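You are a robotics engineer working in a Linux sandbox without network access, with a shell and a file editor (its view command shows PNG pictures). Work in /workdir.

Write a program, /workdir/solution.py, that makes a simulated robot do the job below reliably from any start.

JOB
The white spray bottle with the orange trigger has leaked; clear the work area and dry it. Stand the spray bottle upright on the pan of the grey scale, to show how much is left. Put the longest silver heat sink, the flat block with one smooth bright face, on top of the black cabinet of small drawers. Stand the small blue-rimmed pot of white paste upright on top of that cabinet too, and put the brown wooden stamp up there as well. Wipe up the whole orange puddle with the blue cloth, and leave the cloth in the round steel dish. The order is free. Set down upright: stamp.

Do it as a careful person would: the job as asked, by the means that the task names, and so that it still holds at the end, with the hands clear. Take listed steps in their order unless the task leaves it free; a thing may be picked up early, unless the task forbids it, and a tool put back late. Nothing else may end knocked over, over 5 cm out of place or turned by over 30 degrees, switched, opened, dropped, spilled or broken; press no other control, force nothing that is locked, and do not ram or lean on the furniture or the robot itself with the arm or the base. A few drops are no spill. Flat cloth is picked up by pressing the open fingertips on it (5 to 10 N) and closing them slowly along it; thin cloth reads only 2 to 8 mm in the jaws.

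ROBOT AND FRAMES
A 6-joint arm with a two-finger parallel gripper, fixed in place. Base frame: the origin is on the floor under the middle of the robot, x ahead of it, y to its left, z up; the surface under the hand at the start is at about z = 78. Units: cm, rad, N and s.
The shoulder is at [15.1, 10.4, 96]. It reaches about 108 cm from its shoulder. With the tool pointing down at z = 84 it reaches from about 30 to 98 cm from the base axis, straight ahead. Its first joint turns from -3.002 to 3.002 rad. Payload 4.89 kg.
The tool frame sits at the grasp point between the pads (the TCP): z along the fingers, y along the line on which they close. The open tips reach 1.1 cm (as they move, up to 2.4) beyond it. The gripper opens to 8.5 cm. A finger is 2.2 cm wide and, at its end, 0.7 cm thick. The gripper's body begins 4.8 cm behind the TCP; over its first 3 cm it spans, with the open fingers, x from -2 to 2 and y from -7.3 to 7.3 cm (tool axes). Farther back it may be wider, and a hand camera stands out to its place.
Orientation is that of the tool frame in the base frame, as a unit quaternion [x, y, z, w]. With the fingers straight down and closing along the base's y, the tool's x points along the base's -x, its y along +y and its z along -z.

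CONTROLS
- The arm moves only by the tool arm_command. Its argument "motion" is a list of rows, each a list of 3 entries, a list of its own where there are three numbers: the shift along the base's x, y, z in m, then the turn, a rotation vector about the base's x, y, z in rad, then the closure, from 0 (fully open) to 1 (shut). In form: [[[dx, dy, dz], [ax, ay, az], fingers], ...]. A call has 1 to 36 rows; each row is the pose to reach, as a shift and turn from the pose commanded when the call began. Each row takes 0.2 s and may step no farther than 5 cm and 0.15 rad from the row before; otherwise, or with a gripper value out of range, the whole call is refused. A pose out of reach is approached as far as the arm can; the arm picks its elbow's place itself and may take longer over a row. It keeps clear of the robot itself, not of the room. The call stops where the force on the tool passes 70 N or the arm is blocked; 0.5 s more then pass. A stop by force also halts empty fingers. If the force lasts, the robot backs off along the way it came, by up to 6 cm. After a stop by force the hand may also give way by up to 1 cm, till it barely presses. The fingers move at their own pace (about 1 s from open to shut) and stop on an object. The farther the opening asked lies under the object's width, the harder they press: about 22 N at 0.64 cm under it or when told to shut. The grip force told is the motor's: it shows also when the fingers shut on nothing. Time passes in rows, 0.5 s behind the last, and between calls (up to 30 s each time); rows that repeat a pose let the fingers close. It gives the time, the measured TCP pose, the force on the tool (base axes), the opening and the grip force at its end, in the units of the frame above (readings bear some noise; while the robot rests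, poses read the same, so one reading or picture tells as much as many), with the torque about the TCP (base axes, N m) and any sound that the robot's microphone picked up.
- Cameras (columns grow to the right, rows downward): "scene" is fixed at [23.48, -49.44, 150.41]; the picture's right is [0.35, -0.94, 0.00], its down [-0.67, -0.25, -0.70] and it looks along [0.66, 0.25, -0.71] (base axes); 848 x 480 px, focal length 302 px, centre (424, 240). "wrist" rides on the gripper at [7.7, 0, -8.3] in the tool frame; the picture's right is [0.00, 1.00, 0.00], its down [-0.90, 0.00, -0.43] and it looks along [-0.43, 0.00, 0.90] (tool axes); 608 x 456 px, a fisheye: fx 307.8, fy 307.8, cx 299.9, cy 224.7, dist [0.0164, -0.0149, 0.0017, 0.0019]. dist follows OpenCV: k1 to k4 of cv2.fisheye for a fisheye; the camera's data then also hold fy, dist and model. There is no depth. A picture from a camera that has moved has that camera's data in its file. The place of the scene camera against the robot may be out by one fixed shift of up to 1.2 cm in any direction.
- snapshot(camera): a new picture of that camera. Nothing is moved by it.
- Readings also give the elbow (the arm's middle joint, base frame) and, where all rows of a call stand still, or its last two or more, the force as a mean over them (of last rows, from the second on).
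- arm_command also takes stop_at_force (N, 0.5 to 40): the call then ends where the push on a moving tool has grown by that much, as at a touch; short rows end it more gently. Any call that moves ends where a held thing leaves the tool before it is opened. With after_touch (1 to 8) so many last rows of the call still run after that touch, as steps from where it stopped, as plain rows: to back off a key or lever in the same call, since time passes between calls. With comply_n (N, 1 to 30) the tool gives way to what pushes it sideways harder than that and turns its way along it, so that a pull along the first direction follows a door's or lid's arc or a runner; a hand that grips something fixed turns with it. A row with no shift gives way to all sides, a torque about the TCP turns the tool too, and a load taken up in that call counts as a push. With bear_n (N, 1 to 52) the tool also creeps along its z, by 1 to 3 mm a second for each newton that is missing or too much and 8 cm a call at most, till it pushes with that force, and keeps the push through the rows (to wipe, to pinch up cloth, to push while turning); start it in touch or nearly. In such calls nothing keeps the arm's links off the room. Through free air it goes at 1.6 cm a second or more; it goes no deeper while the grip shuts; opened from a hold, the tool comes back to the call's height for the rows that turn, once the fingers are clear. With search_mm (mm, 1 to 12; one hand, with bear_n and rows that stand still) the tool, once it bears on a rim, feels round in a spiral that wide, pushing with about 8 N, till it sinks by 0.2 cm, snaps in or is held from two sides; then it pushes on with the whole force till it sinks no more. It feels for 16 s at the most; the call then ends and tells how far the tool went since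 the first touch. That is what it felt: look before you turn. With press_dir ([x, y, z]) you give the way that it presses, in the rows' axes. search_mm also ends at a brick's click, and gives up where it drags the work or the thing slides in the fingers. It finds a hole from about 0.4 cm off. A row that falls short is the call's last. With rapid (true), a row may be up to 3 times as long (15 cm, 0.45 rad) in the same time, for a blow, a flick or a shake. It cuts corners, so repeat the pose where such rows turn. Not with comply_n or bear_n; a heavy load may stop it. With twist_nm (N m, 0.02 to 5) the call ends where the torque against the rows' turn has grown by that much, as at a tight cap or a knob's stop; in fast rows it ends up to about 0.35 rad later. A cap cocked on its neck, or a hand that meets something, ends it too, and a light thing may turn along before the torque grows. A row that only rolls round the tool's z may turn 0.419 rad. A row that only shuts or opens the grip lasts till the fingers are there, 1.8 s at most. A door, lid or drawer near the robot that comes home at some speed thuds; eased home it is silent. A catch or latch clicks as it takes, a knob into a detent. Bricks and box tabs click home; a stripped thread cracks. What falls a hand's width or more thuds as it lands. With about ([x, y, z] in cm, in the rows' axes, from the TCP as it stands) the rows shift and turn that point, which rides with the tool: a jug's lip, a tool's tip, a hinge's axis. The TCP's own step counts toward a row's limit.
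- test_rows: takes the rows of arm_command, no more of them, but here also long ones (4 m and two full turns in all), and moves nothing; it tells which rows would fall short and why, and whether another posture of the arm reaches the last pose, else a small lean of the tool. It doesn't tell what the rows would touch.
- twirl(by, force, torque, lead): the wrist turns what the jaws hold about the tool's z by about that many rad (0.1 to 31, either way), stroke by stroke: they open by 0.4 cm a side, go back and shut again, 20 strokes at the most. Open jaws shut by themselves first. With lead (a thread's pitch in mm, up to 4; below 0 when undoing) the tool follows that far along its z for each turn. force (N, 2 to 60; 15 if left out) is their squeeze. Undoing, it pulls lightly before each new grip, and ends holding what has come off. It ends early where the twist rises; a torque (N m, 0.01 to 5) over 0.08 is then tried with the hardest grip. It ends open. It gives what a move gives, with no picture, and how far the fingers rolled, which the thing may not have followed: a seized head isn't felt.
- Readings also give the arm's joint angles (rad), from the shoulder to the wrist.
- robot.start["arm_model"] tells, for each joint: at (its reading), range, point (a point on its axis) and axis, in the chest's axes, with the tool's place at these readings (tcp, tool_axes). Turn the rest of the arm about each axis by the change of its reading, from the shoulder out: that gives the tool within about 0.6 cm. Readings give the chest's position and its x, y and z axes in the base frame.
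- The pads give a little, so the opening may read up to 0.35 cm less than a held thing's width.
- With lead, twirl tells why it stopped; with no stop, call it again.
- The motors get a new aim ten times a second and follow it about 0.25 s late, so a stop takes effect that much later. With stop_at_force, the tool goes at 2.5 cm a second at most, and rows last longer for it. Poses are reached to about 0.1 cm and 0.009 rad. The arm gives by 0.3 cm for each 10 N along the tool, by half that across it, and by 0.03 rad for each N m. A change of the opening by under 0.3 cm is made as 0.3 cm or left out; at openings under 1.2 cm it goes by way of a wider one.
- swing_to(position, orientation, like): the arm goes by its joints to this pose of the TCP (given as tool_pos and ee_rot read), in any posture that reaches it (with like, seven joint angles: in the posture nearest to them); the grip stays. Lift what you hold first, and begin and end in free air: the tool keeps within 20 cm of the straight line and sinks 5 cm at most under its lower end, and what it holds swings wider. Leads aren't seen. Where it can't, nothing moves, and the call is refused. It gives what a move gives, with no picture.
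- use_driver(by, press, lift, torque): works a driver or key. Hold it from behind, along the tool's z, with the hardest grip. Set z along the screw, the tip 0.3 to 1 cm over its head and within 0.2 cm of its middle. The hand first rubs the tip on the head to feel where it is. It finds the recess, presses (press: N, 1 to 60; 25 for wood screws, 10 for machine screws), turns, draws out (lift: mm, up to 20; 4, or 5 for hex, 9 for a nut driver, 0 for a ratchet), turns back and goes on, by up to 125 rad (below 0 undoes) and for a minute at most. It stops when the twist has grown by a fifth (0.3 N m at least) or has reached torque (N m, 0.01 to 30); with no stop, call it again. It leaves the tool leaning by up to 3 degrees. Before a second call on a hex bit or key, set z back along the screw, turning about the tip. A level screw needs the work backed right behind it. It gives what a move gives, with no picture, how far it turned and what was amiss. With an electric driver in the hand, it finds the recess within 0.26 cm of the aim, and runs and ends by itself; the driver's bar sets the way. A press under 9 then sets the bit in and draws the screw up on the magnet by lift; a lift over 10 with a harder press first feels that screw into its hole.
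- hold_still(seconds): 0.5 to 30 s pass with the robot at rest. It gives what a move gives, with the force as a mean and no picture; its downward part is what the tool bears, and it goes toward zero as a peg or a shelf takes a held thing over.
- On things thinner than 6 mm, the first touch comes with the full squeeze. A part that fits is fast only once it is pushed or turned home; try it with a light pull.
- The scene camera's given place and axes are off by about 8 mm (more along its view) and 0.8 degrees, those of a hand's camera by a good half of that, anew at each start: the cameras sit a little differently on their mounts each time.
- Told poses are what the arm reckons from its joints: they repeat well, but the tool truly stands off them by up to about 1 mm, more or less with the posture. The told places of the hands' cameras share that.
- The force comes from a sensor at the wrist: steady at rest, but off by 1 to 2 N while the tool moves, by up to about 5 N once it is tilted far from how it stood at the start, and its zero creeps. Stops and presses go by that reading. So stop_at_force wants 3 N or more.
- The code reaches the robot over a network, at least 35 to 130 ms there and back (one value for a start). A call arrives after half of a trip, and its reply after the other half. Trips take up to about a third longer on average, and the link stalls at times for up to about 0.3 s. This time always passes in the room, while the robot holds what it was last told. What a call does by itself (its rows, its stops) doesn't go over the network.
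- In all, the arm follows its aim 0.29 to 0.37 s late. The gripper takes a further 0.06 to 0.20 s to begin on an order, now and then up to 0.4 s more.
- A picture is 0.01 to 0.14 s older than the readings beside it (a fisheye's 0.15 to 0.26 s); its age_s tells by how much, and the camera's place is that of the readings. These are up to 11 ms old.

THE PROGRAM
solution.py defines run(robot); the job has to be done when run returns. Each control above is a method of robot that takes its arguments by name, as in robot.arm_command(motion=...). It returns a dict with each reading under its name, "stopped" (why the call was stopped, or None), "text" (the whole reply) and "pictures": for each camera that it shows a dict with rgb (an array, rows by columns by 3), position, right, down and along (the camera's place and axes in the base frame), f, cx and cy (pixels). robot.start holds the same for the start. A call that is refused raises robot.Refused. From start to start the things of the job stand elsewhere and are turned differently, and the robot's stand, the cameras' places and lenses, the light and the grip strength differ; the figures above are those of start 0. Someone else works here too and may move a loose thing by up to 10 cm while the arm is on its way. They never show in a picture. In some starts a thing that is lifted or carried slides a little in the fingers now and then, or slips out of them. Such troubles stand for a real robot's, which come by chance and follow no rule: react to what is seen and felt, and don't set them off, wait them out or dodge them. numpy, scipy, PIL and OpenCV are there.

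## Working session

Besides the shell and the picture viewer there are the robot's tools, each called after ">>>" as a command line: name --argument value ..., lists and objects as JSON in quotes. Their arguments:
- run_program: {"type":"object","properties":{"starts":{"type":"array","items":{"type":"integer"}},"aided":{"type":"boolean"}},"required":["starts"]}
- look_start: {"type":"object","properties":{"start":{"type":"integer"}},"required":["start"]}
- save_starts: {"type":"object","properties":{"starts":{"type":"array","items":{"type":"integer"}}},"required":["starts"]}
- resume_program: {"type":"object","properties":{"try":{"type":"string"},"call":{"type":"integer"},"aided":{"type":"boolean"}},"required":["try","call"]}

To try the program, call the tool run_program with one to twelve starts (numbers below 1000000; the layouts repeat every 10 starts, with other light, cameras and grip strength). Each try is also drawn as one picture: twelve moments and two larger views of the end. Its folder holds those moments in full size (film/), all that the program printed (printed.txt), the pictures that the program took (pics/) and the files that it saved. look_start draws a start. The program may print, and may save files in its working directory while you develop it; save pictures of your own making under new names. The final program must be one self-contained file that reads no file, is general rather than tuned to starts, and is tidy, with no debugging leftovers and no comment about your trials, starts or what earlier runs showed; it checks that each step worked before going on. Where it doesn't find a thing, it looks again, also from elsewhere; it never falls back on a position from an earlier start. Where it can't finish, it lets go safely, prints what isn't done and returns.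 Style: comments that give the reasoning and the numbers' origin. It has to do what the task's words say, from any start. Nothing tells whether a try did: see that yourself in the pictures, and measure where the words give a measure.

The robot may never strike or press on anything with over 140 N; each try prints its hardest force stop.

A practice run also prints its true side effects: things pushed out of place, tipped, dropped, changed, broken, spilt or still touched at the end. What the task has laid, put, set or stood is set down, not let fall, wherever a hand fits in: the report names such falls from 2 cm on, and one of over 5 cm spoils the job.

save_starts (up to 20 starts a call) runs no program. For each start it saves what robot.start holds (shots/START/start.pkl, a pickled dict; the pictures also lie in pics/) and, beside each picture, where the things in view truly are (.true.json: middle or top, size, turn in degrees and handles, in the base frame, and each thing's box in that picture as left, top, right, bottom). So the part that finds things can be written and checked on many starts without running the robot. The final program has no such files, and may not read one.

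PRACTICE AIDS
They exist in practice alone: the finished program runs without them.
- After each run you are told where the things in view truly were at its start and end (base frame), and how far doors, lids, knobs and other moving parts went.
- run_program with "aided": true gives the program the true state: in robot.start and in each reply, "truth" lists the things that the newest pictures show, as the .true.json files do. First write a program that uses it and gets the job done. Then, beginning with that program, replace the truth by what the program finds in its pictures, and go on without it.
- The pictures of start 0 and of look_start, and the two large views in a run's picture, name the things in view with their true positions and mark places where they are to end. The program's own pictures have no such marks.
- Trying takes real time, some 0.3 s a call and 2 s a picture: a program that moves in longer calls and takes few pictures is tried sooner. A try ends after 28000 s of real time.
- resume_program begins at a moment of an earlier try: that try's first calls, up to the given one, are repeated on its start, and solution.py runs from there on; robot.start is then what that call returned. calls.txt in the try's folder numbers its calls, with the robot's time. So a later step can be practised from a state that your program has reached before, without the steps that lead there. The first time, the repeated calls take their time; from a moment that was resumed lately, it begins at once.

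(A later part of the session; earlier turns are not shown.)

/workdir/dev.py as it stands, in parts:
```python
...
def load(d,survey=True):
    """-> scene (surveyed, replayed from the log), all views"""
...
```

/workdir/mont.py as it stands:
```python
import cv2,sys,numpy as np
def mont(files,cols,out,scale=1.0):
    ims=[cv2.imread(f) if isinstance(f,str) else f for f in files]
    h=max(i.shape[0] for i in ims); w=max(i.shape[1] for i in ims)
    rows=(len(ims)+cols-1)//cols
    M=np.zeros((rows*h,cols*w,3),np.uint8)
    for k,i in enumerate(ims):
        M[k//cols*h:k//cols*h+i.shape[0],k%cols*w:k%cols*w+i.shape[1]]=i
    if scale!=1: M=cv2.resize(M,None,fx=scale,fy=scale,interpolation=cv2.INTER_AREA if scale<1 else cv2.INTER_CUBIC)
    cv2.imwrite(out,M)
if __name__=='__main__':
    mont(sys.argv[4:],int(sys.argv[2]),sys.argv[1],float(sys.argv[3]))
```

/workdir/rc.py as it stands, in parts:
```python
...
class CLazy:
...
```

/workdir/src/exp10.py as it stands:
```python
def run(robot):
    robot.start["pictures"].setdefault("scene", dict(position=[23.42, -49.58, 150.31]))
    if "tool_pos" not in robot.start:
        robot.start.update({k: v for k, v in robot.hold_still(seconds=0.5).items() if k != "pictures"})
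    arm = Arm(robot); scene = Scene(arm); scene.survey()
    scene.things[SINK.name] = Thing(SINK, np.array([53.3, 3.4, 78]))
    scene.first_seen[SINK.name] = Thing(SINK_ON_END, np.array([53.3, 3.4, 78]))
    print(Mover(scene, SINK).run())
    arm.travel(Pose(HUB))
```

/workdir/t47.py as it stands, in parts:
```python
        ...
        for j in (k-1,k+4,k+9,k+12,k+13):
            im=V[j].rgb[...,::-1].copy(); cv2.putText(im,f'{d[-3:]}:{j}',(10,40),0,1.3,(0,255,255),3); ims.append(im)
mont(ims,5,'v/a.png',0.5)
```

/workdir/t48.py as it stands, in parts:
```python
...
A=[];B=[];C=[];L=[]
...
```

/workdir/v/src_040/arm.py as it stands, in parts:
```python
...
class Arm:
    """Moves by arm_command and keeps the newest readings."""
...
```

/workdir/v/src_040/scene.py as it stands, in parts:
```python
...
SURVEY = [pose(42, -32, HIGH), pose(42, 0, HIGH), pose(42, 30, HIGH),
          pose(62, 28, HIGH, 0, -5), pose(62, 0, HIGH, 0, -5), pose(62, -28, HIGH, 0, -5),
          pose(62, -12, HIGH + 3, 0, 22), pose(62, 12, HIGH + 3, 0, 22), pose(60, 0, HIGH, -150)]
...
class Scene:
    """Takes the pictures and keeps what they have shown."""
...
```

View /workdir/v/a.png

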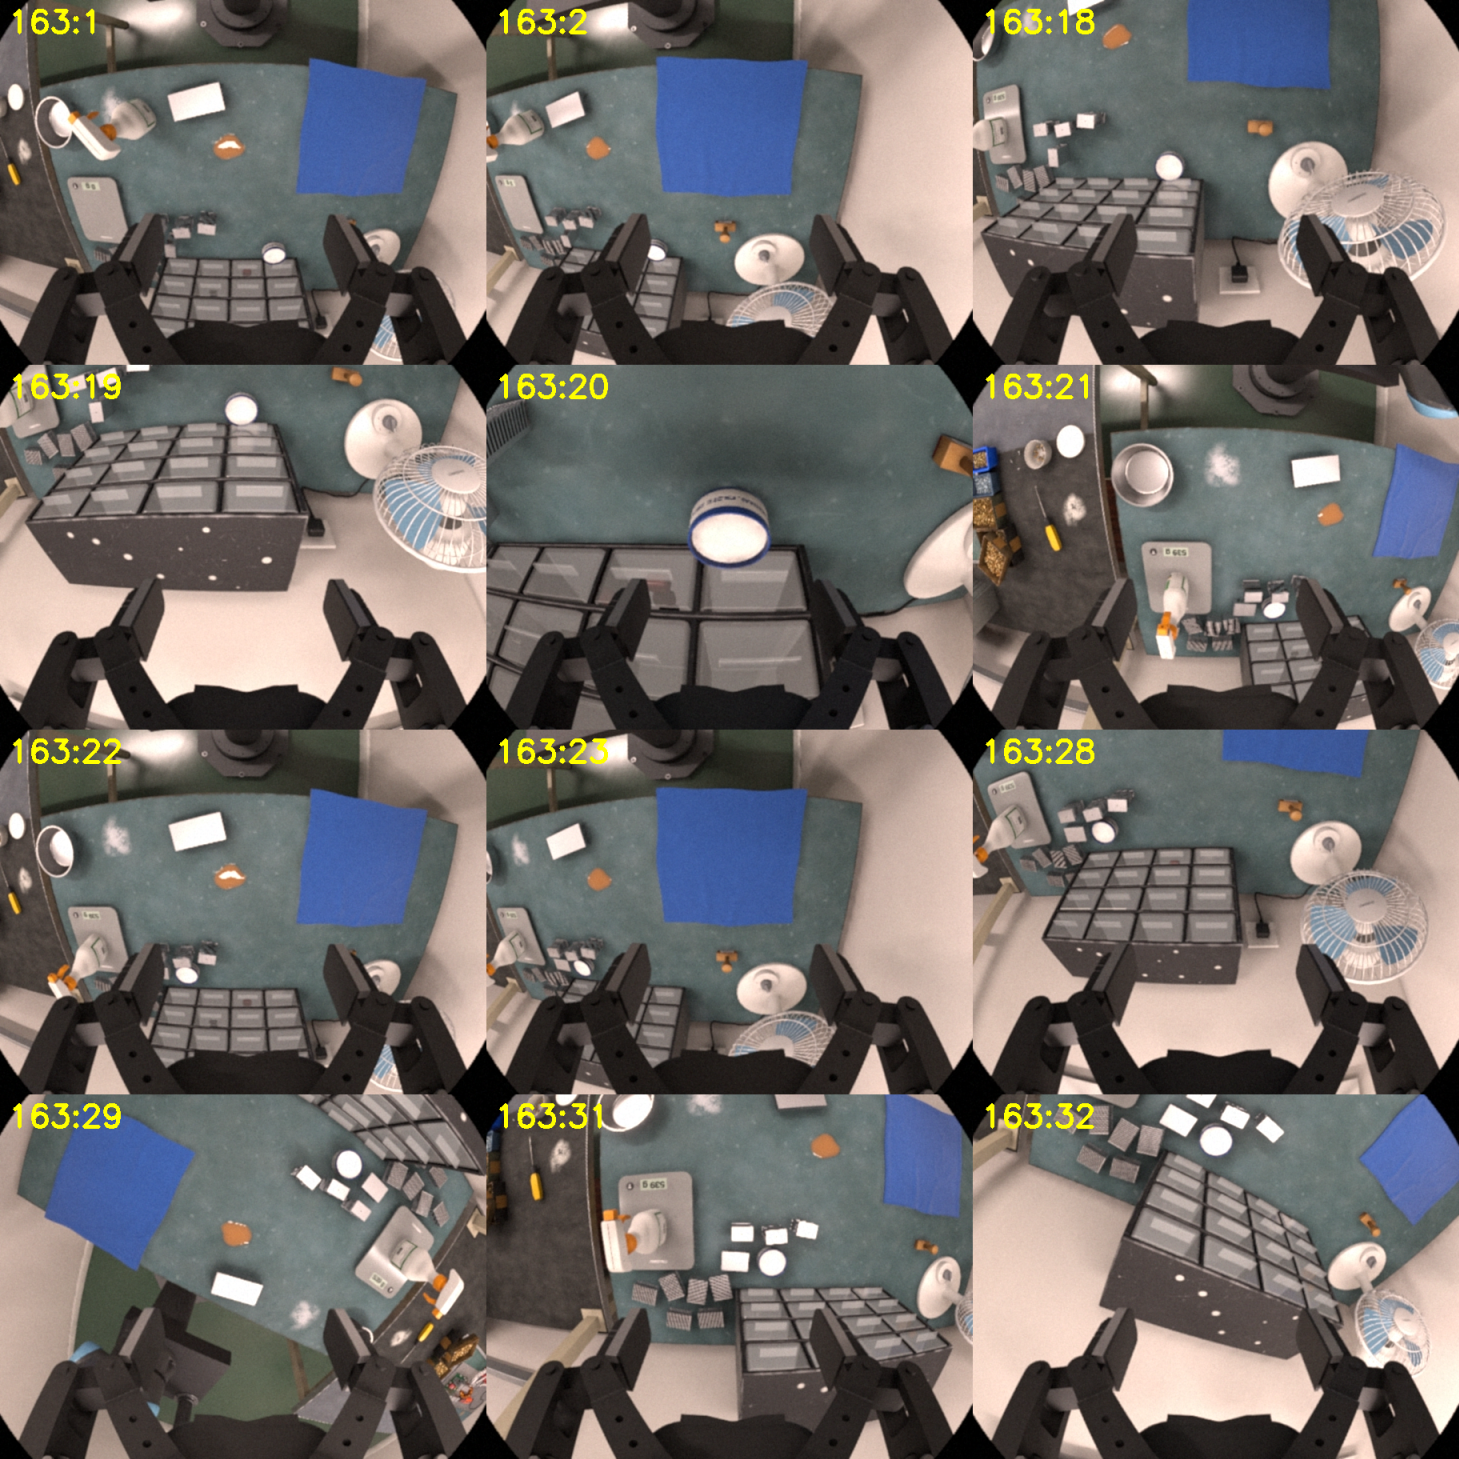

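```bash
cd /workdir && cat > t51.py <<'E'
from cache import *
d='040_start163'
rb=Rb(); rb.start=pickle.load(open(f'/workdir/shots/163/start.pkl','rb')); sc=Scene(Arm(rb)); V=CLazy(d,rb.start,sc.camera)
ims=[]
for j in range(33,42):
    print(j,V[j].call,V[j].reading['tool_pos'].round(1))
for j in (6,27,33,34,35,len(V)-1):
    im=V[j].rgb[...,::-1].copy(); cv2.putText(im,f'{d[-3:]}:{j}',(10,40),0,1.3,(0,255,255),3); ims.append(im)
mont(ims,2,'v/a.png',1.0)
E
python3 t51.py; cat src/job.py
```

```text
33 141 [ 75.7 -16.9  88.9]
34 153 [ 89.5 -15.9 118.9]
35 156 [ 64.7  19.6 123. ]
36 160 [ 64.2  37.5 123. ]
37 164 [ 69.5  28.8 123. ]
38 167 [69.5 28.6 91.5]
39 180 [ 89.2  10.2 122.1]
40 183 [ 32.1   0.5 123. ]
41 186 [ 32.  -19.5 123. ]
# --------------------------------------------------------------------------------------
# Moving the solid things
# --------------------------------------------------------------------------------------
class Goal(NamedTuple):
    base: Shape             # what the thing is put on
    spots: tuple            # places on that, in its own axes, in the order of preference


# The pan's middle is 1.8 cm behind the scale's. Spots 13 cm apart leave room for the open fingers.
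GOALS = {
    BOTTLE: Goal(SCALE, ((1.8, 0),)),
    POT: Goal(CABINET, ((-0.5, -13), (-0.5, 0), (-0.5, 13))),
    STAMP: Goal(CABINET, ((-0.5, 13), (-0.5, 0), (-0.5, -13))),
    SINK: Goal(CABINET, ((0, 0), (0, -13), (0, 13))),
}


class Grip(NamedTuple):
    """How a shape is taken."""
    hold: tuple             # the point between the pads, in the shape's axes
    width: float            # of the shape between the jaws
    every: float            # the jaws fit at every so many degrees round it
    leans: tuple            # of the hand, in the order of preference
    turn: float = 0         # about the jaws' line, to bring a fallen shape up

    @property
    def opening(self):
        """1.5 cm to either side cover the error of its place; wider jaws would meet its neighbours sooner."""
        return min(self.width + 3.0, FULL_GAP)

    def fingers(self, at):
        """Where the two open fingers are at this pose."""
        return at.p + np.outer((-0.5, 0.5), self.opening * at.rot[:, 1])


# The bottle hangs from its head, behind the trigger. What goes on the cabinet is held with a lean:
# an upright hand would hardly reach there, and the wrist would meet the hooks on the wall.
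# A fallen thing is brought up by swinging the hand from its lean over to the other side. Near the
# bench that can end at -66 degrees, or with the camera underneath at 50 (60 for the tall bottle).
LEANS = (22, 28, 35)
GRIPS = {
    BOTTLE: Grip((-0.6, 0, 21.2), 2.4, 180, (0, 12, -12)),
    POT: Grip((0, 0, 1.7), 6.3, 15, LEANS),
    STAMP: Grip((0, 0, 5.5), 2.4, 15, LEANS),
    SINK: Grip((0, 0, 1.4), 5.8, 180, LEANS),
    BOTTLE_LEFT: Grip((-3.5, 0, 2.6), 8.0, 360, (-30,), 91),
    BOTTLE_RIGHT: Grip((-3.5, 0, 2.6), 8.0, 360, (-30,), 91),
    STAMP_FLAT: Grip((2.5, 0, 1.3), 2.4, 360, (28, -40), 90),
    STAMP_ON_EDGE: Grip((2.5, 0, 1.4), 2.4, 360, (40, -52), 106),
    POT_ON_SIDE: Grip((0.4, 0, 3.2), 6.3, 360, (28, -45), 90),
    POT_UPSIDE_DOWN: Grip((0, 0, 1.7), 6.3, 45, (28, -45), 90),
    SINK_ON_SIDE: Grip((0, 0, 3.8), 2.8, 180, (28, -40), 90),
    SINK_ON_END: Grip((0.2, 0, 7.5), 5.8, 360, (28, -45), 90),
    SINK_UPSIDE_DOWN: Grip((0, 0, 1.4), 5.8, 180, (28, -40), 90),
}
STANDOFF = 9.0      # the hand lines up this far back along its fingers
HOVER = 7.0         # a thing is brought this high over its place before it is lowered
TRIES = 12          # bringing a fallen thing up may take three of them
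MISSES = 3          # touching the wrong thing more often would push it out of place


def setback(height, lean, width):
    """How far back from a hold at this height the TCP stays, for the pads' corners to clear the support by 0.4 cm."""
    cos, sin = math.cos(math.radians(lean)), abs(math.sin(math.radians(lean)))
    return max(0.0, tip_reach(width) + (0.4 + 1.1 * sin - height) / cos)


class Mover:
    """Takes a solid thing to its goal, looking before every touch and after every release."""

    def __init__(self, scene, shape):
        self.scene, self.arm = scene, scene.arm
        self.shape, self.goal = shape, GOALS[shape]
        self.task = f"the {shape.name} onto the {self.goal.base.name}"
        self.missed = []        # the grasps that met something else, or shut on the wrong width
        self.doubted = []       # the places where a last look before the grasp didn't show the thing

    def arrived(self, thing):
        """Whether the thing stands on its goal, with its middle well inside the edges."""
        base = self.scene.things[self.goal.base.name]
        x, y, z = (thing.p - base.p) @ turn_z(base.yaw)
        if thing.shape is not self.shape or z < 1:
            return False
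        if base.shape is SCALE:         # the pan is 14 cm square, the bottle's foot up to 8 cm wide
            return math.hypot(x - self.goal.spots[0][0], y) < 3.0
        return abs(x) < 4.0 and abs(y) < 16.0

    def run(self):
        """Returns whether the thing had to be moved."""
        scene, name = self.scene, self.shape.name
        if self.goal.base.name not in scene.things:
            scene.find(self.goal.base)
        thing, fell, misses = scene.find(self.shape), False, 0
        for attempt in range(TRIES + 1):
            if self.arrived(thing) and not fell:        # what fell onto its goal hasn't been set down yet
                return attempt > 0
            if attempt == TRIES or misses == MISSES:
                raise Failed(f"{attempt} attempts didn't get it there")
            try:
                step = self.deliver if thing.shape is self.shape else self.bring_up
                thing, fell = step(thing, Obstacles(scene, thing)), False
            except (Lost, Missed) as trouble:
                self.arm.set_gap(FULL_GAP)
                if isinstance(trouble, Lost):
                    scene.things[name], fell = thing._replace(p=np.append(self.arm.pose.p[:2], thing.p[2])), True
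                else:
                    misses += 1
                scene.look_over()
                scene.seek(self.shape, scene.views)
                thing = None
            thing = thing or scene.find(self.shape)

    def way_in(self, grasp):
        """The poses by which the hand comes to a grasp, from there outward."""
        ready = grasp.backed(STANDOFF)
        top = self.arm.raised(ready)
        return [grasp, grasp.backed(3)] + [ready.toward(top, share) for share in np.linspace(0, 1, 5)]

    def feasible(self, grasp, down):
        """Whether the arm gets to the grasp, on to where it sets the thing down, and away from there."""
        arm, (_, _, ready, *_, top) = self.arm, self.way_in(grasp)
        over, away = down.shifted(z=HOVER), down.backed(STANDOFF)
        fetch = [arm.raised(arm.pose), top._replace(p=HUB), top, ready, grasp, ready, top]
        return arm.kinematics.reaches(over) and arm.can_pass(*fetch, over, down, away, arm.raised(away))

    def grasps(self, thing, obstacles, lean, back, first):
        """(cost, pose) for each heading at which the jaws fit, counted from `first`."""
        grip = GRIPS[thing.shape]
        for yaw in np.arange(first % grip.every - 360, 360, grip.every):
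            grasp = Pose(thing.world(grip.hold), yaw, lean).backed(back)
            if self.arm.kinematics.reaches(grasp):
                # Fingers that come down within 2 cm of where they missed before are likely to miss again.
                again = sum(cdist(grip.fingers(grasp), grip.fingers(missed)).min(1).max() < 2 for missed in self.missed)
                yield obstacles.crowding(self.way_in(grasp), gap=grip.opening) + abs(yaw) / 200 + 5 * again, grasp

    def deliver(self, thing, obstacles):
        """Carries the upright thing to its goal; returns it as seen there, or None if it has to be found anew."""
        arm, scene, grip = self.arm, self.scene, GRIPS[thing.shape]
        options = [(cost + abs(lean - grip.leans[0]) / 10, grasp) for lean in grip.leans for cost, grasp in
                   self.grasps(thing, obstacles, lean, setback(grip.hold[2], lean, grip.width), thing.yaw)]
        grasp = cheapest(options, lambda grasp: self.feasible(grasp, self.target(grasp)[0]))
        grasp = self.pick(thing, grasp, obstacles)
        if not grasp:
            return None
        down, placed = self.target(grasp)
        over = down.shifted(z=HOVER)
        carry = max(over.p[2], grasp.p[2] + 10)     # 10 cm under its foot clear the dish and the small parts
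        arm.travel(over, carry, obstacles.places_to_pass(arm.pose.p, over.p))
        if self.goal.base is SCALE:                 # the scale is loose, too
            view = scene.look()
            view.hide(placed.points + (0, 0, HOVER))
            scene.confirm(scene.things[SCALE.name], [view]) or scene.seek(SCALE, [view])
            down, placed = self.target(grasp)
            arm.move(down.shifted(z=HOVER))
        scene.things[self.shape.name] = placed
        self.set_down(down)
        return scene.confirm(placed, [scene.look()])

    def target(self, grasp):
        """The hand's pose, and the thing, once it stands on the first free spot of its goal."""
        base, thing = self.scene.things[self.goal.base.name], self.scene.things[self.shape.name]
        others = [other.p for other in self.scene.things.values() if other is not thing and other.p[2] > base.top - 1]
        spot = max((base.world((x, y, base.top - base.p[2])) for x, y in self.goal.spots),
                   key=lambda spot: min([10.0] + [level_distance(spot, other) for other in others]))
        turn = (base.yaw if base.shape is CABINET else 0.0) - grasp.yaw
        down = Pose(spot + turn_z(turn) @ (grasp.p - thing.p), grasp.yaw + turn, grasp.lean)
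        return down, Thing(self.shape, spot, thing.yaw + turn)

    def swings(self, thing, obstacles, lean, turn):
        """The two best grasps at this lean for turning a fallen thing by `turn`.

        Each comes with its cost, and with the hand's pose after the turn, over the origin.
        """
        grip = GRIPS[thing.shape]
        after = lean - math.copysign(turn, lean)
        height = -((thing.points - thing.world(grip.hold)) @ turn_z(thing.yaw) @ turn_y(turn))[:, 2].min()
        back = max(setback(grip.hold[2], lean, grip.width), setback(height, after, grip.width))
        # The shape's +x goes up. So the hand heads that way if it swings forward, else the other way.
        firsts = [thing.yaw + 180 * (lean > 0)] if turn else [thing.yaw, thing.yaw + 180]
        grasps = [option for first in firsts for option in self.grasps(thing, obstacles, lean, back, first)]
        return [(cost, grasp, pose(0, 0, height, 0, after).backed(back))
                for cost, grasp in sorted(grasps, key=lambda option: option[0])[:2] if cost < math.inf]

    def bring_up(self, thing, obstacles):
        """Turns a fallen thing up by a quarter turn and sets it on the open bench.

        Where it lies too close to something for that, it is first laid there the right way round.
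        """
        grip = GRIPS[thing.shape]
        place = obstacles.open_place((thing.p + HUB) / 2, 9, shun=("orange", "cloth"))

        def next_cost(yaw):
            laid = Thing(thing.shape, place - turn_z(yaw) @ (grip.hold[0], 0, 0), yaw)
            return min([12] + [4 + swing[0] for lean in grip.leans
                               for swing in self.swings(laid, obstacles, lean, grip.turn)])

        options, headings = [], range(-180, 181, 30)
        later = [next_cost(yaw) for yaw in headings]
        for lean, turn in [(lean, grip.turn) for lean in grip.leans] + [(lean, 0) for lean in (0, 25, -25, 45)]:
            for cost, grasp, turned in self.swings(thing, obstacles, lean, turn):
                load = np.column_stack([(thing.points[::5] - grasp.p) @ grasp.rot, np.zeros(len(thing.points[::5]))])
                carry = max(grasp.p[2], BENCH_Z + turned.p[2]) + 12
                for yaw in headings:
                    down = Pose(place + turn_z(yaw) @ turned.p, yaw, turned.lean)
                    start, end = grasp.backed(5).at_height(carry), down.at_height(carry)
                    away = down.backed(STANDOFF)
                    total = (cost + obstacles.crowding([start.toward(end, k / 6) for k in range(7)], load, grip.width)
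                             + obstacles.crowding([down, away, away.shifted(z=12)]) + abs(yaw - grasp.yaw) / 200)
                    if not turn:
                        total += np.interp(wrap(thing.yaw + yaw - grasp.yaw), headings, later)
                    options.append((total, (grasp, down, carry)))
        grasp, down, carry = cheapest(options, lambda plan: self.feasible(*plan[:2]))
        if self.pick(thing, grasp, obstacles):
            self.arm.travel(down.shifted(z=HOVER), carry)
            self.scene.things[self.shape.name] = Thing(self.shape, place)
            self.set_down(down)

    def pick(self, thing, grasp, obstacles):
        """Lifts the thing off its support; returns the grasp, or None if it isn't as expected."""
        arm, scene, grip = self.arm, self.scene, GRIPS[thing.shape]
        # Someone may move it while the hand is on its way, so look from above and again from close by.
        arm.travel(self.way_in(grasp)[-1])
        for near in (False, True):
            ready = grasp.backed(STANDOFF)
            if near:
                tight = obstacles.crowding(self.way_in(grasp)[2:]) > obstacles.TIGHT
                arm.set_gap(grip.opening if tight else FULL_GAP)        # wide open, the jaws hide the least
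                if arm.move(ready, **(dict(step=0.5, stop_at_force=10) if tight else {})):
                    self.miss(grasp, arm.pose.shifted(z=3))
            views = best_views(thing, [scene.look()], 1)
            if not views:       # the hand hides it
                continue
            seen = settled(thing, views)
            turn = seen.yaw - thing.yaw
            P('  confirm', thing.shape.name, round(seen.score, 2), '' if seen.merit > -0.3 else 'REJECTED')
            # It has been told apart already, so a poor match will do. What is behind it can spoil even
            # that: once it has been found again in the same place, it isn't doubted a second time.
            if seen.merit > -0.3 and level_distance(seen.p, thing.p) < 1.5 and abs(turn) < 15:
                grasp = Pose(seen.p + turn_z(turn) @ (grasp.p - thing.p), grasp.yaw + turn, grasp.lean)
                thing = scene.note(seen)
            elif all(level_distance(thing.p, place) > 1 for place in self.doubted):
                self.doubted.append(thing.p)
                return None
        arm.set_gap(grip.opening)
        if arm.move(grasp.backed(5), grasp, step=0.5, stop_at_force=10) and arm.pose.p[2] > grasp.p[2] + 0.4:
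            self.miss(grasp, ready)
        arm.grip()
        if abs(arm.gap - grip.width) > 0.7:
            arm.set_gap(grip.opening)
            self.miss(grasp, ready)
        # Close to the cabinet the drawers' handles overhang the thing: draw it out from under them.
        clear, cabinet = grasp.shifted(z=0.5), scene.things[CABINET.name]
        x, y, z = ((thing.points - cabinet.p) @ turn_z(cabinet.yaw)).T
        if z.min() < 1 and abs(y).min() < 20 and x.max() < -7:
            clear = clear._replace(p=clear.p - max(0.0, x.max() + 11) * turn_z(cabinet.yaw)[:, 0])
        arm.move(grasp.shifted(z=0.5), clear, clear.backed(5), step=1)
        return grasp

    def miss(self, grasp, retreat):
        self.missed.append(grasp)
        self.arm.move(retreat, step=2)
        raise Missed

    def set_down(self, down):
        """Lowers the held thing till its support takes it (it may have slid in the fingers) and lets go."""
        arm = self.arm
        if not (arm.move(down.shifted(z=2.5), step=1, stop_at_force=4)
                or arm.move(down.shifted(z=-1.5), step=0.12, stop_at_force=5)):
            raise Failed("nothing is there to bear it")
        arm.set_gap(FULL_GAP)
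        arm.move(arm.pose.backed(STANDOFF), step=2)


def cheapest(options, feasible=lambda choice: True):
    """The feasible choice with the least cost among (cost, choice) pairs."""
    for cost, choice in sorted(options, key=lambda option: option[0]):
        if cost < math.inf and feasible(choice):
            return choice
    raise Failed("it is out of reach")
```

View /workdir/v/a.png

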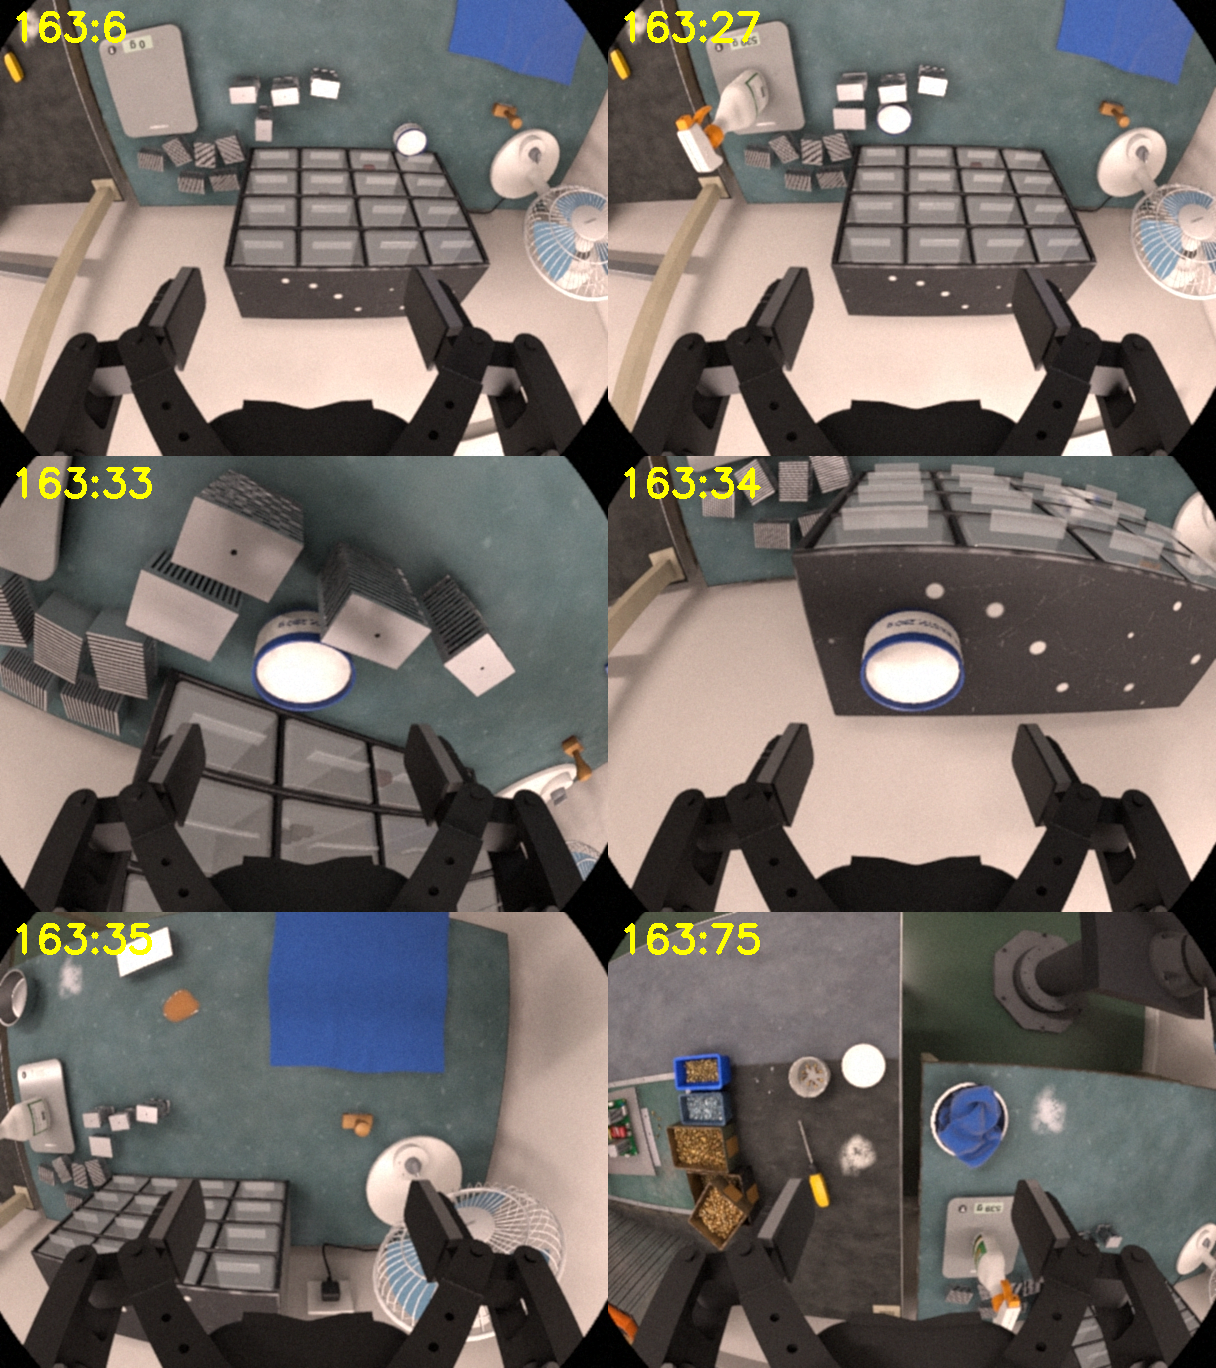

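```bash
cd /workdir && cat > t52.py <<'E'
import cv2,glob,numpy as np
from mont import mont
ims=[]
for n in (162,164,165,166,167,168,169,170,171):
    im=cv2.imread(f'runs/040_start{n}/film.png')
    f=sorted(glob.glob(f'runs/040_start{n}/film/*.png'))[-1]
    a=cv2.imread(f); h,w=a.shape[:2]
    a=a[int(h*.2):,int(w*.4):int(w*.9)].copy()
    a=cv2.resize(a,(480,int(480*a.shape[0]/a.shape[1])),interpolation=cv2.INTER_CUBIC)
    cv2.putText(a,str(n),(10,40),0,1.2,(0,255,255),3); ims.append(a)
mont(ims,3,'v/a.png',1.0)
E
python3 t52.py; grep -n "class Obstacles" -A110 src/scene.py; grep -n "def travel" -A32 src/arm.py
```

```text
166:class Obstacles:
167-    """How far any point is from what the hand must not touch while it goes for the target.
168-
169-    A cell over the bench counts as taken unless some picture shows the bench, the cloth or the
170-    puddle right through it. That covers the fan and the small parts, which have no model. Higher
171-    than 25 cm the pictures overlap too little; what reaches so high is taken to be as tall as the fan.
172-    """
173-    CELL = 0.75
174-    TIGHT = 2.25
175-
176-    def __init__(self, scene, target=None):
177-        self.kinematics, self.cabinet = scene.arm.kinematics, scene.things[CABINET.name]
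178-        self.views = scene.views
179-        self.grid = grid = Grid(scene.bench, self.CELL)
180-        self.levels = np.arange(BENCH_Z + 1.2, BENCH_Z + 50, self.CELL)
181-        taken = self._unseen()
182-        # Over the things that have a model, the model knows better.
183-        outlines = [thing.points for thing in scene.things.values()
184-                    if thing.shape is not CABINET and not (target and thing.shape.name == target.shape.name)]
185-        outlines.append(self.cabinet.world(box((-8.8, 7.4), (-19.4, 19.4), (30,))))     # with its handles
186-        for points in outlines + ([target.points] if target else []):
187-            taken[:, grid.covered(points, 1.2)] = False
188-        # Nothing floats, but what is over 12 cm tall may overhang its foot by 7 cm.
189-        standing = ndimage.binary_opening(np.logical_and.accumulate(taken), np.ones((1, 2, 2)))
190-        tall = standing[self.levels > BENCH_Z + 12][0]
191-        taken = standing | taken & (ndimage.distance_transform_edt(~tall, self.CELL) < 7)
192-        for points in outlines:
193-            taken[self.levels < points[:, 2].max()] |= grid.covered(points)
194-        self.bare = grid.inside & ~taken.any(0)
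195-        self.distance = ndimage.distance_transform_edt(~taken, self.CELL) - self.CELL / 2
196-
197-    def _unseen(self):
198-        """The cells, level by level, that no picture sees through."""
199-        seen = self.levels[self.levels < BENCH_Z + 25]
200-        cells = np.vstack([self.grid.at(z) for z in seen])
201-        taken = np.ones(cells.shape[:2], bool)
202-        for view in self.views:
203-            empty = (view.colour["bench"] | view.colour["cloth"] | view.colour["orange"]) & view.free
204-            empty = cv2.morphologyEx(empty, cv2.MORPH_OPEN, np.ones((5, 5), np.uint8))
205-            taken &= view.sample(cells, empty)[0] == 0
206-        taken = taken.reshape(len(seen), *self.grid.inside.shape)
207-        taken = taken[np.minimum(np.arange(len(self.levels)), len(seen) - 1)]
208-        taken[self.levels > BENCH_Z + 41] = False
209-        taken &= ndimage.binary_erosion(self.grid.inside, iterations=4)
210-        # Shiny flanks mirror the bench, so low things are filled in down from their tops.
211-        low = self.levels < BENCH_Z + 7
212-        taken[low] = np.logical_or.accumulate(taken[low][::-1])[::-1]
213-        return taken
214-
215-    def room_to_things(self, balls):
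216-        """For each ball (x, y, z, radius), the room between it and the nearest taken cell."""
217-        index = np.column_stack([balls[:, 2] - self.levels[0], balls[:, :2] - self.grid.low]) / self.CELL
218-        inner = np.clip(index, 0, np.array(self.distance.shape) - 1)
219-        beyond = np.linalg.norm(index - inner, axis=1) * self.CELL
220-        return np.hypot(ndimage.map_coordinates(self.distance, inner.T, order=1), beyond) - balls[:, 3]
221-
222-    def room_to_furniture(self, balls):
223-        """For each ball, the room between it and the cabinet, the wall or the bench."""
224-        x, y, z = ((balls[:, :3] - self.cabinet.p) @ turn_z(self.cabinet.yaw)).T
225-        cabinet = np.linalg.norm(np.maximum([-8.8 - x, abs(y) - 19.4, z - 30], 0), axis=0)
226-        # The wall is right behind the cabinet. From 26 cm above it, hooks stand out as far as its middle.
227-        hooks = np.hypot(np.maximum(-x, 0), np.maximum(30 + 26 - z, 0))
228-        bench = np.where(balls[:, 3] > 1, z, np.inf)        # only the fingertips belong close to it
229-        return np.min([cabinet, 9 - x, hooks, bench], axis=0) - balls[:, 3]
230-
231-    def crowding(self, path, load=None, gap=FULL_GAP):
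232-        """A cost of these poses: 0 with 2.5 cm of room all round, and TIGHT with about 0.5 cm.
233-
234-        It is infinite if they are out of reach or run into the furniture. The taken cells are only
235-        an outer bound of the things, so they merely cost where the hand can feel its way; the arm's
236-        links can't. `load` holds balls in the tool's axes.
237-        """
238-        balls = [self.kinematics.links(at) for at in path]
239-        if any(links is None for links in balls) or self.room_to_things(np.vstack(balls)).min() < -1:
240-            return math.inf
241-        balls += [hand_balls(at, gap) for at in path]
242-        if load is not None:
243-            balls += [np.column_stack([at.p + load[:, :3] @ at.rot.T, load[:, 3]]) for at in path]
244-        balls = np.vstack(balls)
245-        room = self.room_to_furniture(balls)
246-        if room.min() < -0.3:       # the balls are that much larger than the hand
247-            return math.inf
248-        room = np.min([room, self.room_to_things(balls), self.kinematics.room_to_camera(balls)], axis=0)
249-        return 3 * max(0, 1 - room.min()) + 0.3 * max(0, 2.5 - room.min()) + 0.1 * np.maximum(1 - room, 0).sum()
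250-
251-    def places_to_pass(self, start, end):
252-        """Places between two points, the best first: a short way with little standing under it."""
253-        crowded = ndimage.distance_transform_edt(self.bare, self.CELL) < 5
254-
255-        def cost(place):
256-            return sum(np.linalg.norm(b - a) * (1 + 4 * self.grid.read(crowded, np.linspace(a, b, 20)).mean())
257-                       for a, b in ((start[:2], place), (place, end[:2])))
258-
259-        return sorted(self.grid.xy[::5, ::5].reshape(-1, 2), key=cost)[:8]
260-
261-    def open_place(self, near, radius, shun):
262-        """The place closest to `near` with `radius` of bare bench around it, free of the colours to shun."""
263-        bare = self.bare.copy()
264-        for colour in shun:
265-            bare &= self.grid.share(self.views, colour, BENCH_Z)[0] < 0.4
266-        lack = np.maximum(radius - ndimage.distance_transform_edt(np.pad(bare, 1), self.CELL)[1:-1, 1:-1], 0)
267-        cost = 20 * lack + np.linalg.norm(self.grid.xy - near[:2], axis=2)
268-        return np.append(self.grid.xy.reshape(-1, 2)[cost.argmin()], BENCH_Z)
269-
270-
215:    def travel(self, target, z=HIGH, by=()):
216-        """Rises to the height z, crosses there and comes down on the target.
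217-
218-        `by` lists places (x, y) to pass, the best first; the first one with a free way is taken.
219-        """
220-        start, end = self.raised(self.pose, z), self.raised(target, z)
221-        middle = start.toward(end, 0.5)
222-        for place in [*by, middle.p[:2], HUB[:2]]:
223-            via = middle._replace(p=np.append(place, middle.p[2]))
224-            if self.free_between(start, via) and self.free_between(via, end):
225-                break
226-        stopped = self.move(start, via, end, target)
227-        if stopped:
228-            raise Failed(f"the arm was {stopped}")
229-
230-    def set_gap(self, gap):
231-        closure, self.holding = 1 - gap / FULL_GAP, False
232-        if closure != self.closure:
233-            self.closure = closure
234-            self.command([[[0, 0, 0], [0, 0, 0], closure]])
235-
236-    def grip(self, closures=(1.0,), **options):
237-        """Shuts the jaws, by way of these closures."""
238-        self.closure = 1.0
239-        self.command([[[0, 0, 0], [0, 0, 0], closure] for closure in closures], **options)
240-        self.holding = self.gap > EMPTY_GAP
241-
242-    def settle(self):
243-        """Lets the arm come to rest: a fisheye picture is up to 0.26 s older than its readings."""
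244-        self.reading = self.robot.hold_still(seconds=0.5)
245-
246-    def let_go_safely(self):
247-        """Lowers whatever is held until something bears it, opens and draws back."""
```

View /workdir/v/a.png

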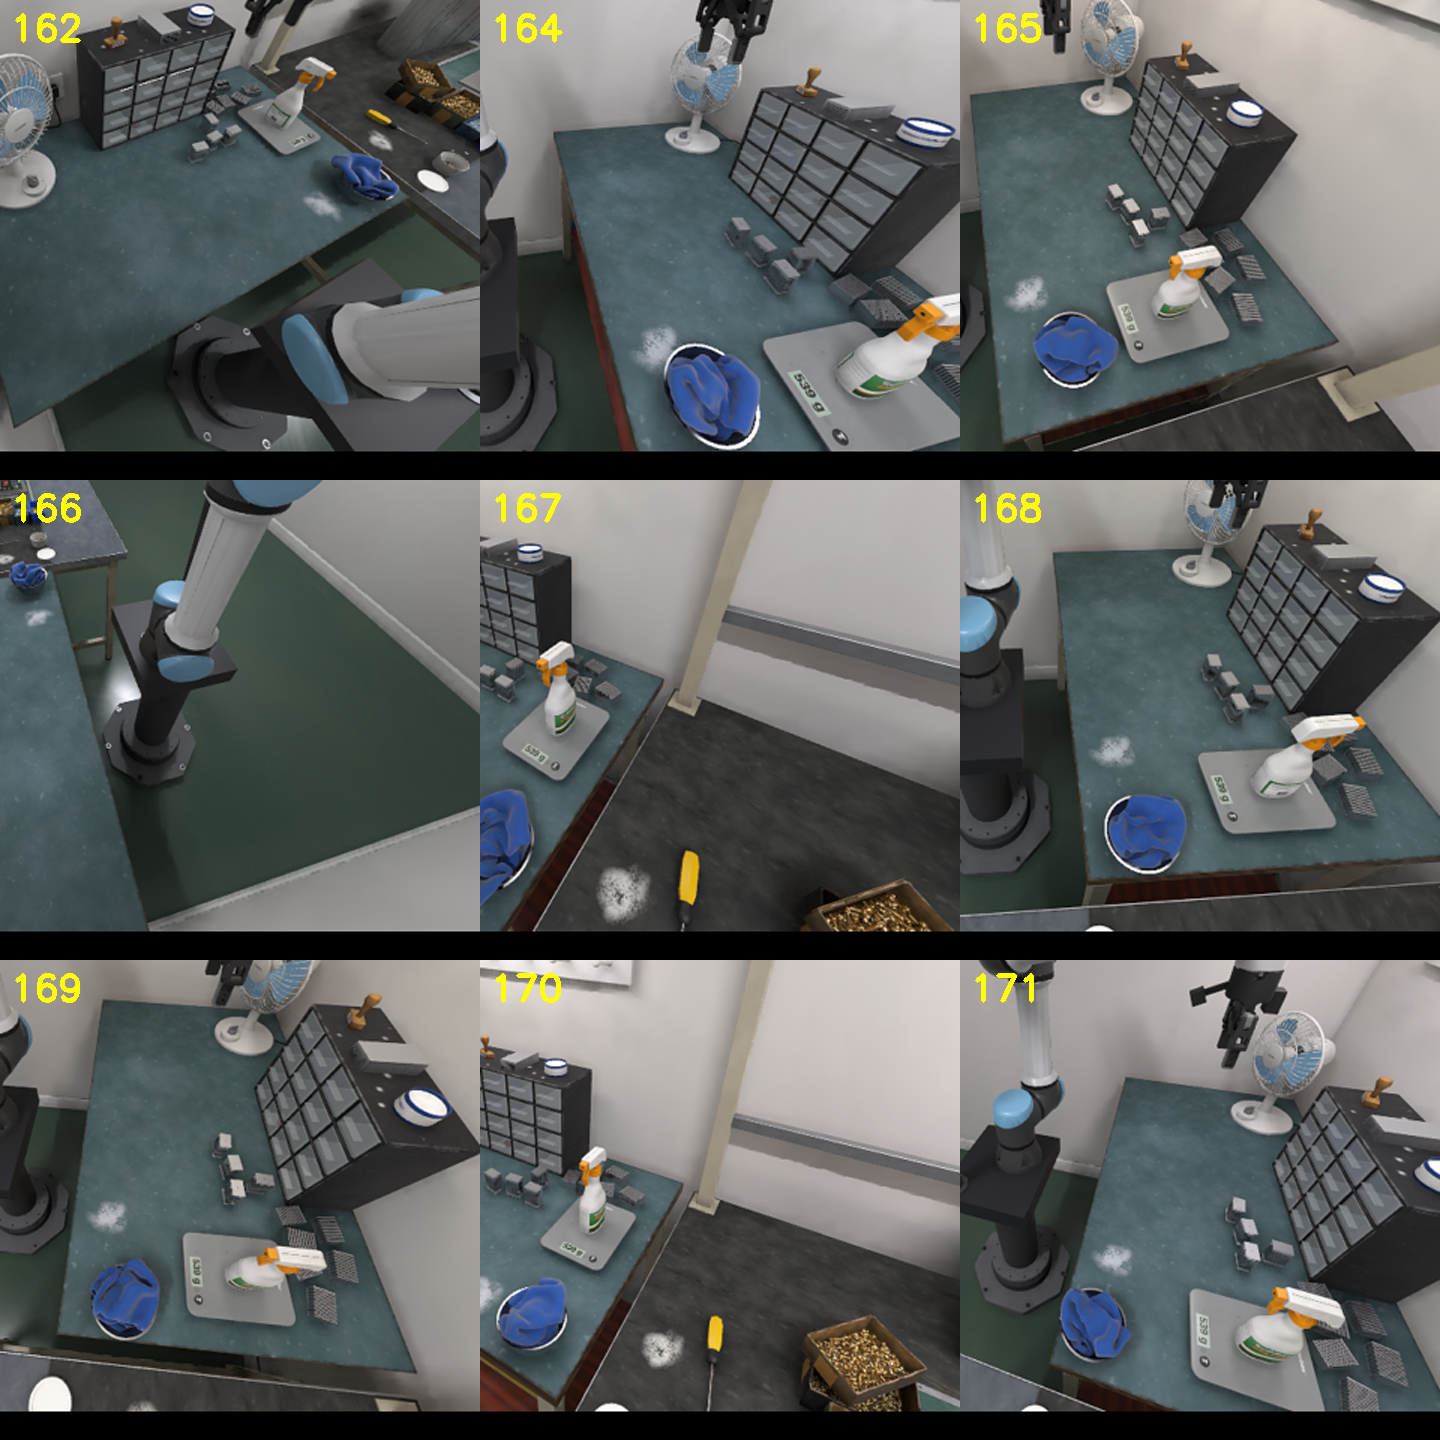

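```bash
cd /workdir && python3 mont.py v/b.png 2 0.8 $(for n in 166 167 170 171; do ls runs/040_start$n/film/*.png | tail -1; done) && cat > t53.py <<'E'
from cache import *
ims=[]
for n in (165,166,168,169,171):
    d=f'040_start{n}'
    rb=Rb(); rb.start=pickle.load(open(f'/workdir/shots/{n}/start.pkl','rb')); sc=Scene(Arm(rb)); V=CLazy(d,rb.start,sc.camera)
    P_=[]
    for f in V.f:
        w=json.load(open(f)); R=np.array([w['right'],w['down'],w['along']]).T@V.A.T; P_.append(np.array(w['position'])-R@V.o)
    ks=[k for k in range(11,len(V)) if np.linalg.norm(P_[k]-SURVEY[0].p)<0.6]
    print(d,len(V),ks)
    print('  ',' '.join(f'{k}:{int(p[0])},{int(p[1])},{int(p[2])}' for k,p in enumerate(P_) if k>10 and p[2]<122.5))
    for k in ks:
        for j in (k-1,k+1,k+4,k+7):
            im=cv2.imread(V.f[j][:-4]+'png'); cv2.putText(im,f'{d[-3:]}:{j}',(10,40),0,1.3,(0,255,255),3); ims.append(im)
mont(ims,4,'v/a.png',0.6)
E
python3 t53.py
```

```text
040_start165 80 [31]
   14:41,-24,108 15:70,-41,107 16:70,-40,112 20:70,17,88 21:89,-15,118 25:70,28,91 26:89,10,122 30:59,-23,88 45:69,-2,88 51:64,-5,94 55:63,2,88 56:89,-2,119 63:57,14,109 64:57,-21,110 65:53,-26,109
040_start166 68 [31]
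   14:42,-14,108 15:72,-36,107 16:72,-35,110 20:76,7,88 21:89,-11,118 25:69,33,91 26:88,15,121 30:60,0,89 43:56,6,88 44:89,2,118 51:58,-16,109 52:58,19,109 53:48,-24,109
040_start168 68 [31]
   14:33,-22,108 15:67,-31,107 16:67,-31,109 20:70,4,88 21:84,-6,118 25:65,37,91 26:84,19,121 30:52,-17,88 43:53,-7,89 44:84,6,118 51:53,-11,109 52:53,24,109 53:43,-21,110
040_start169 68 [31]
   14:46,-16,108 15:71,-36,107 16:71,-36,110 20:74,8,88 21:89,-10,118 25:69,33,91 26:88,14,121 30:57,-17,88 43:59,-11,89 44:89,1,118 51:58,-16,109 52:58,19,110 53:51,-25,110
040_start171 94 [21, 34, 47]
   14:41,-11,108 15:71,-35,107 16:70,-35,110 20:78,17,88 33:74,18,88 46:72,18,88 59:70,18,88 60:89,-10,119 64:69,33,91 65:88,15,121 69:50,-9,88 70:89,2,119 77:58,-16,109 78:58,19,109 79:45,-23,109
```

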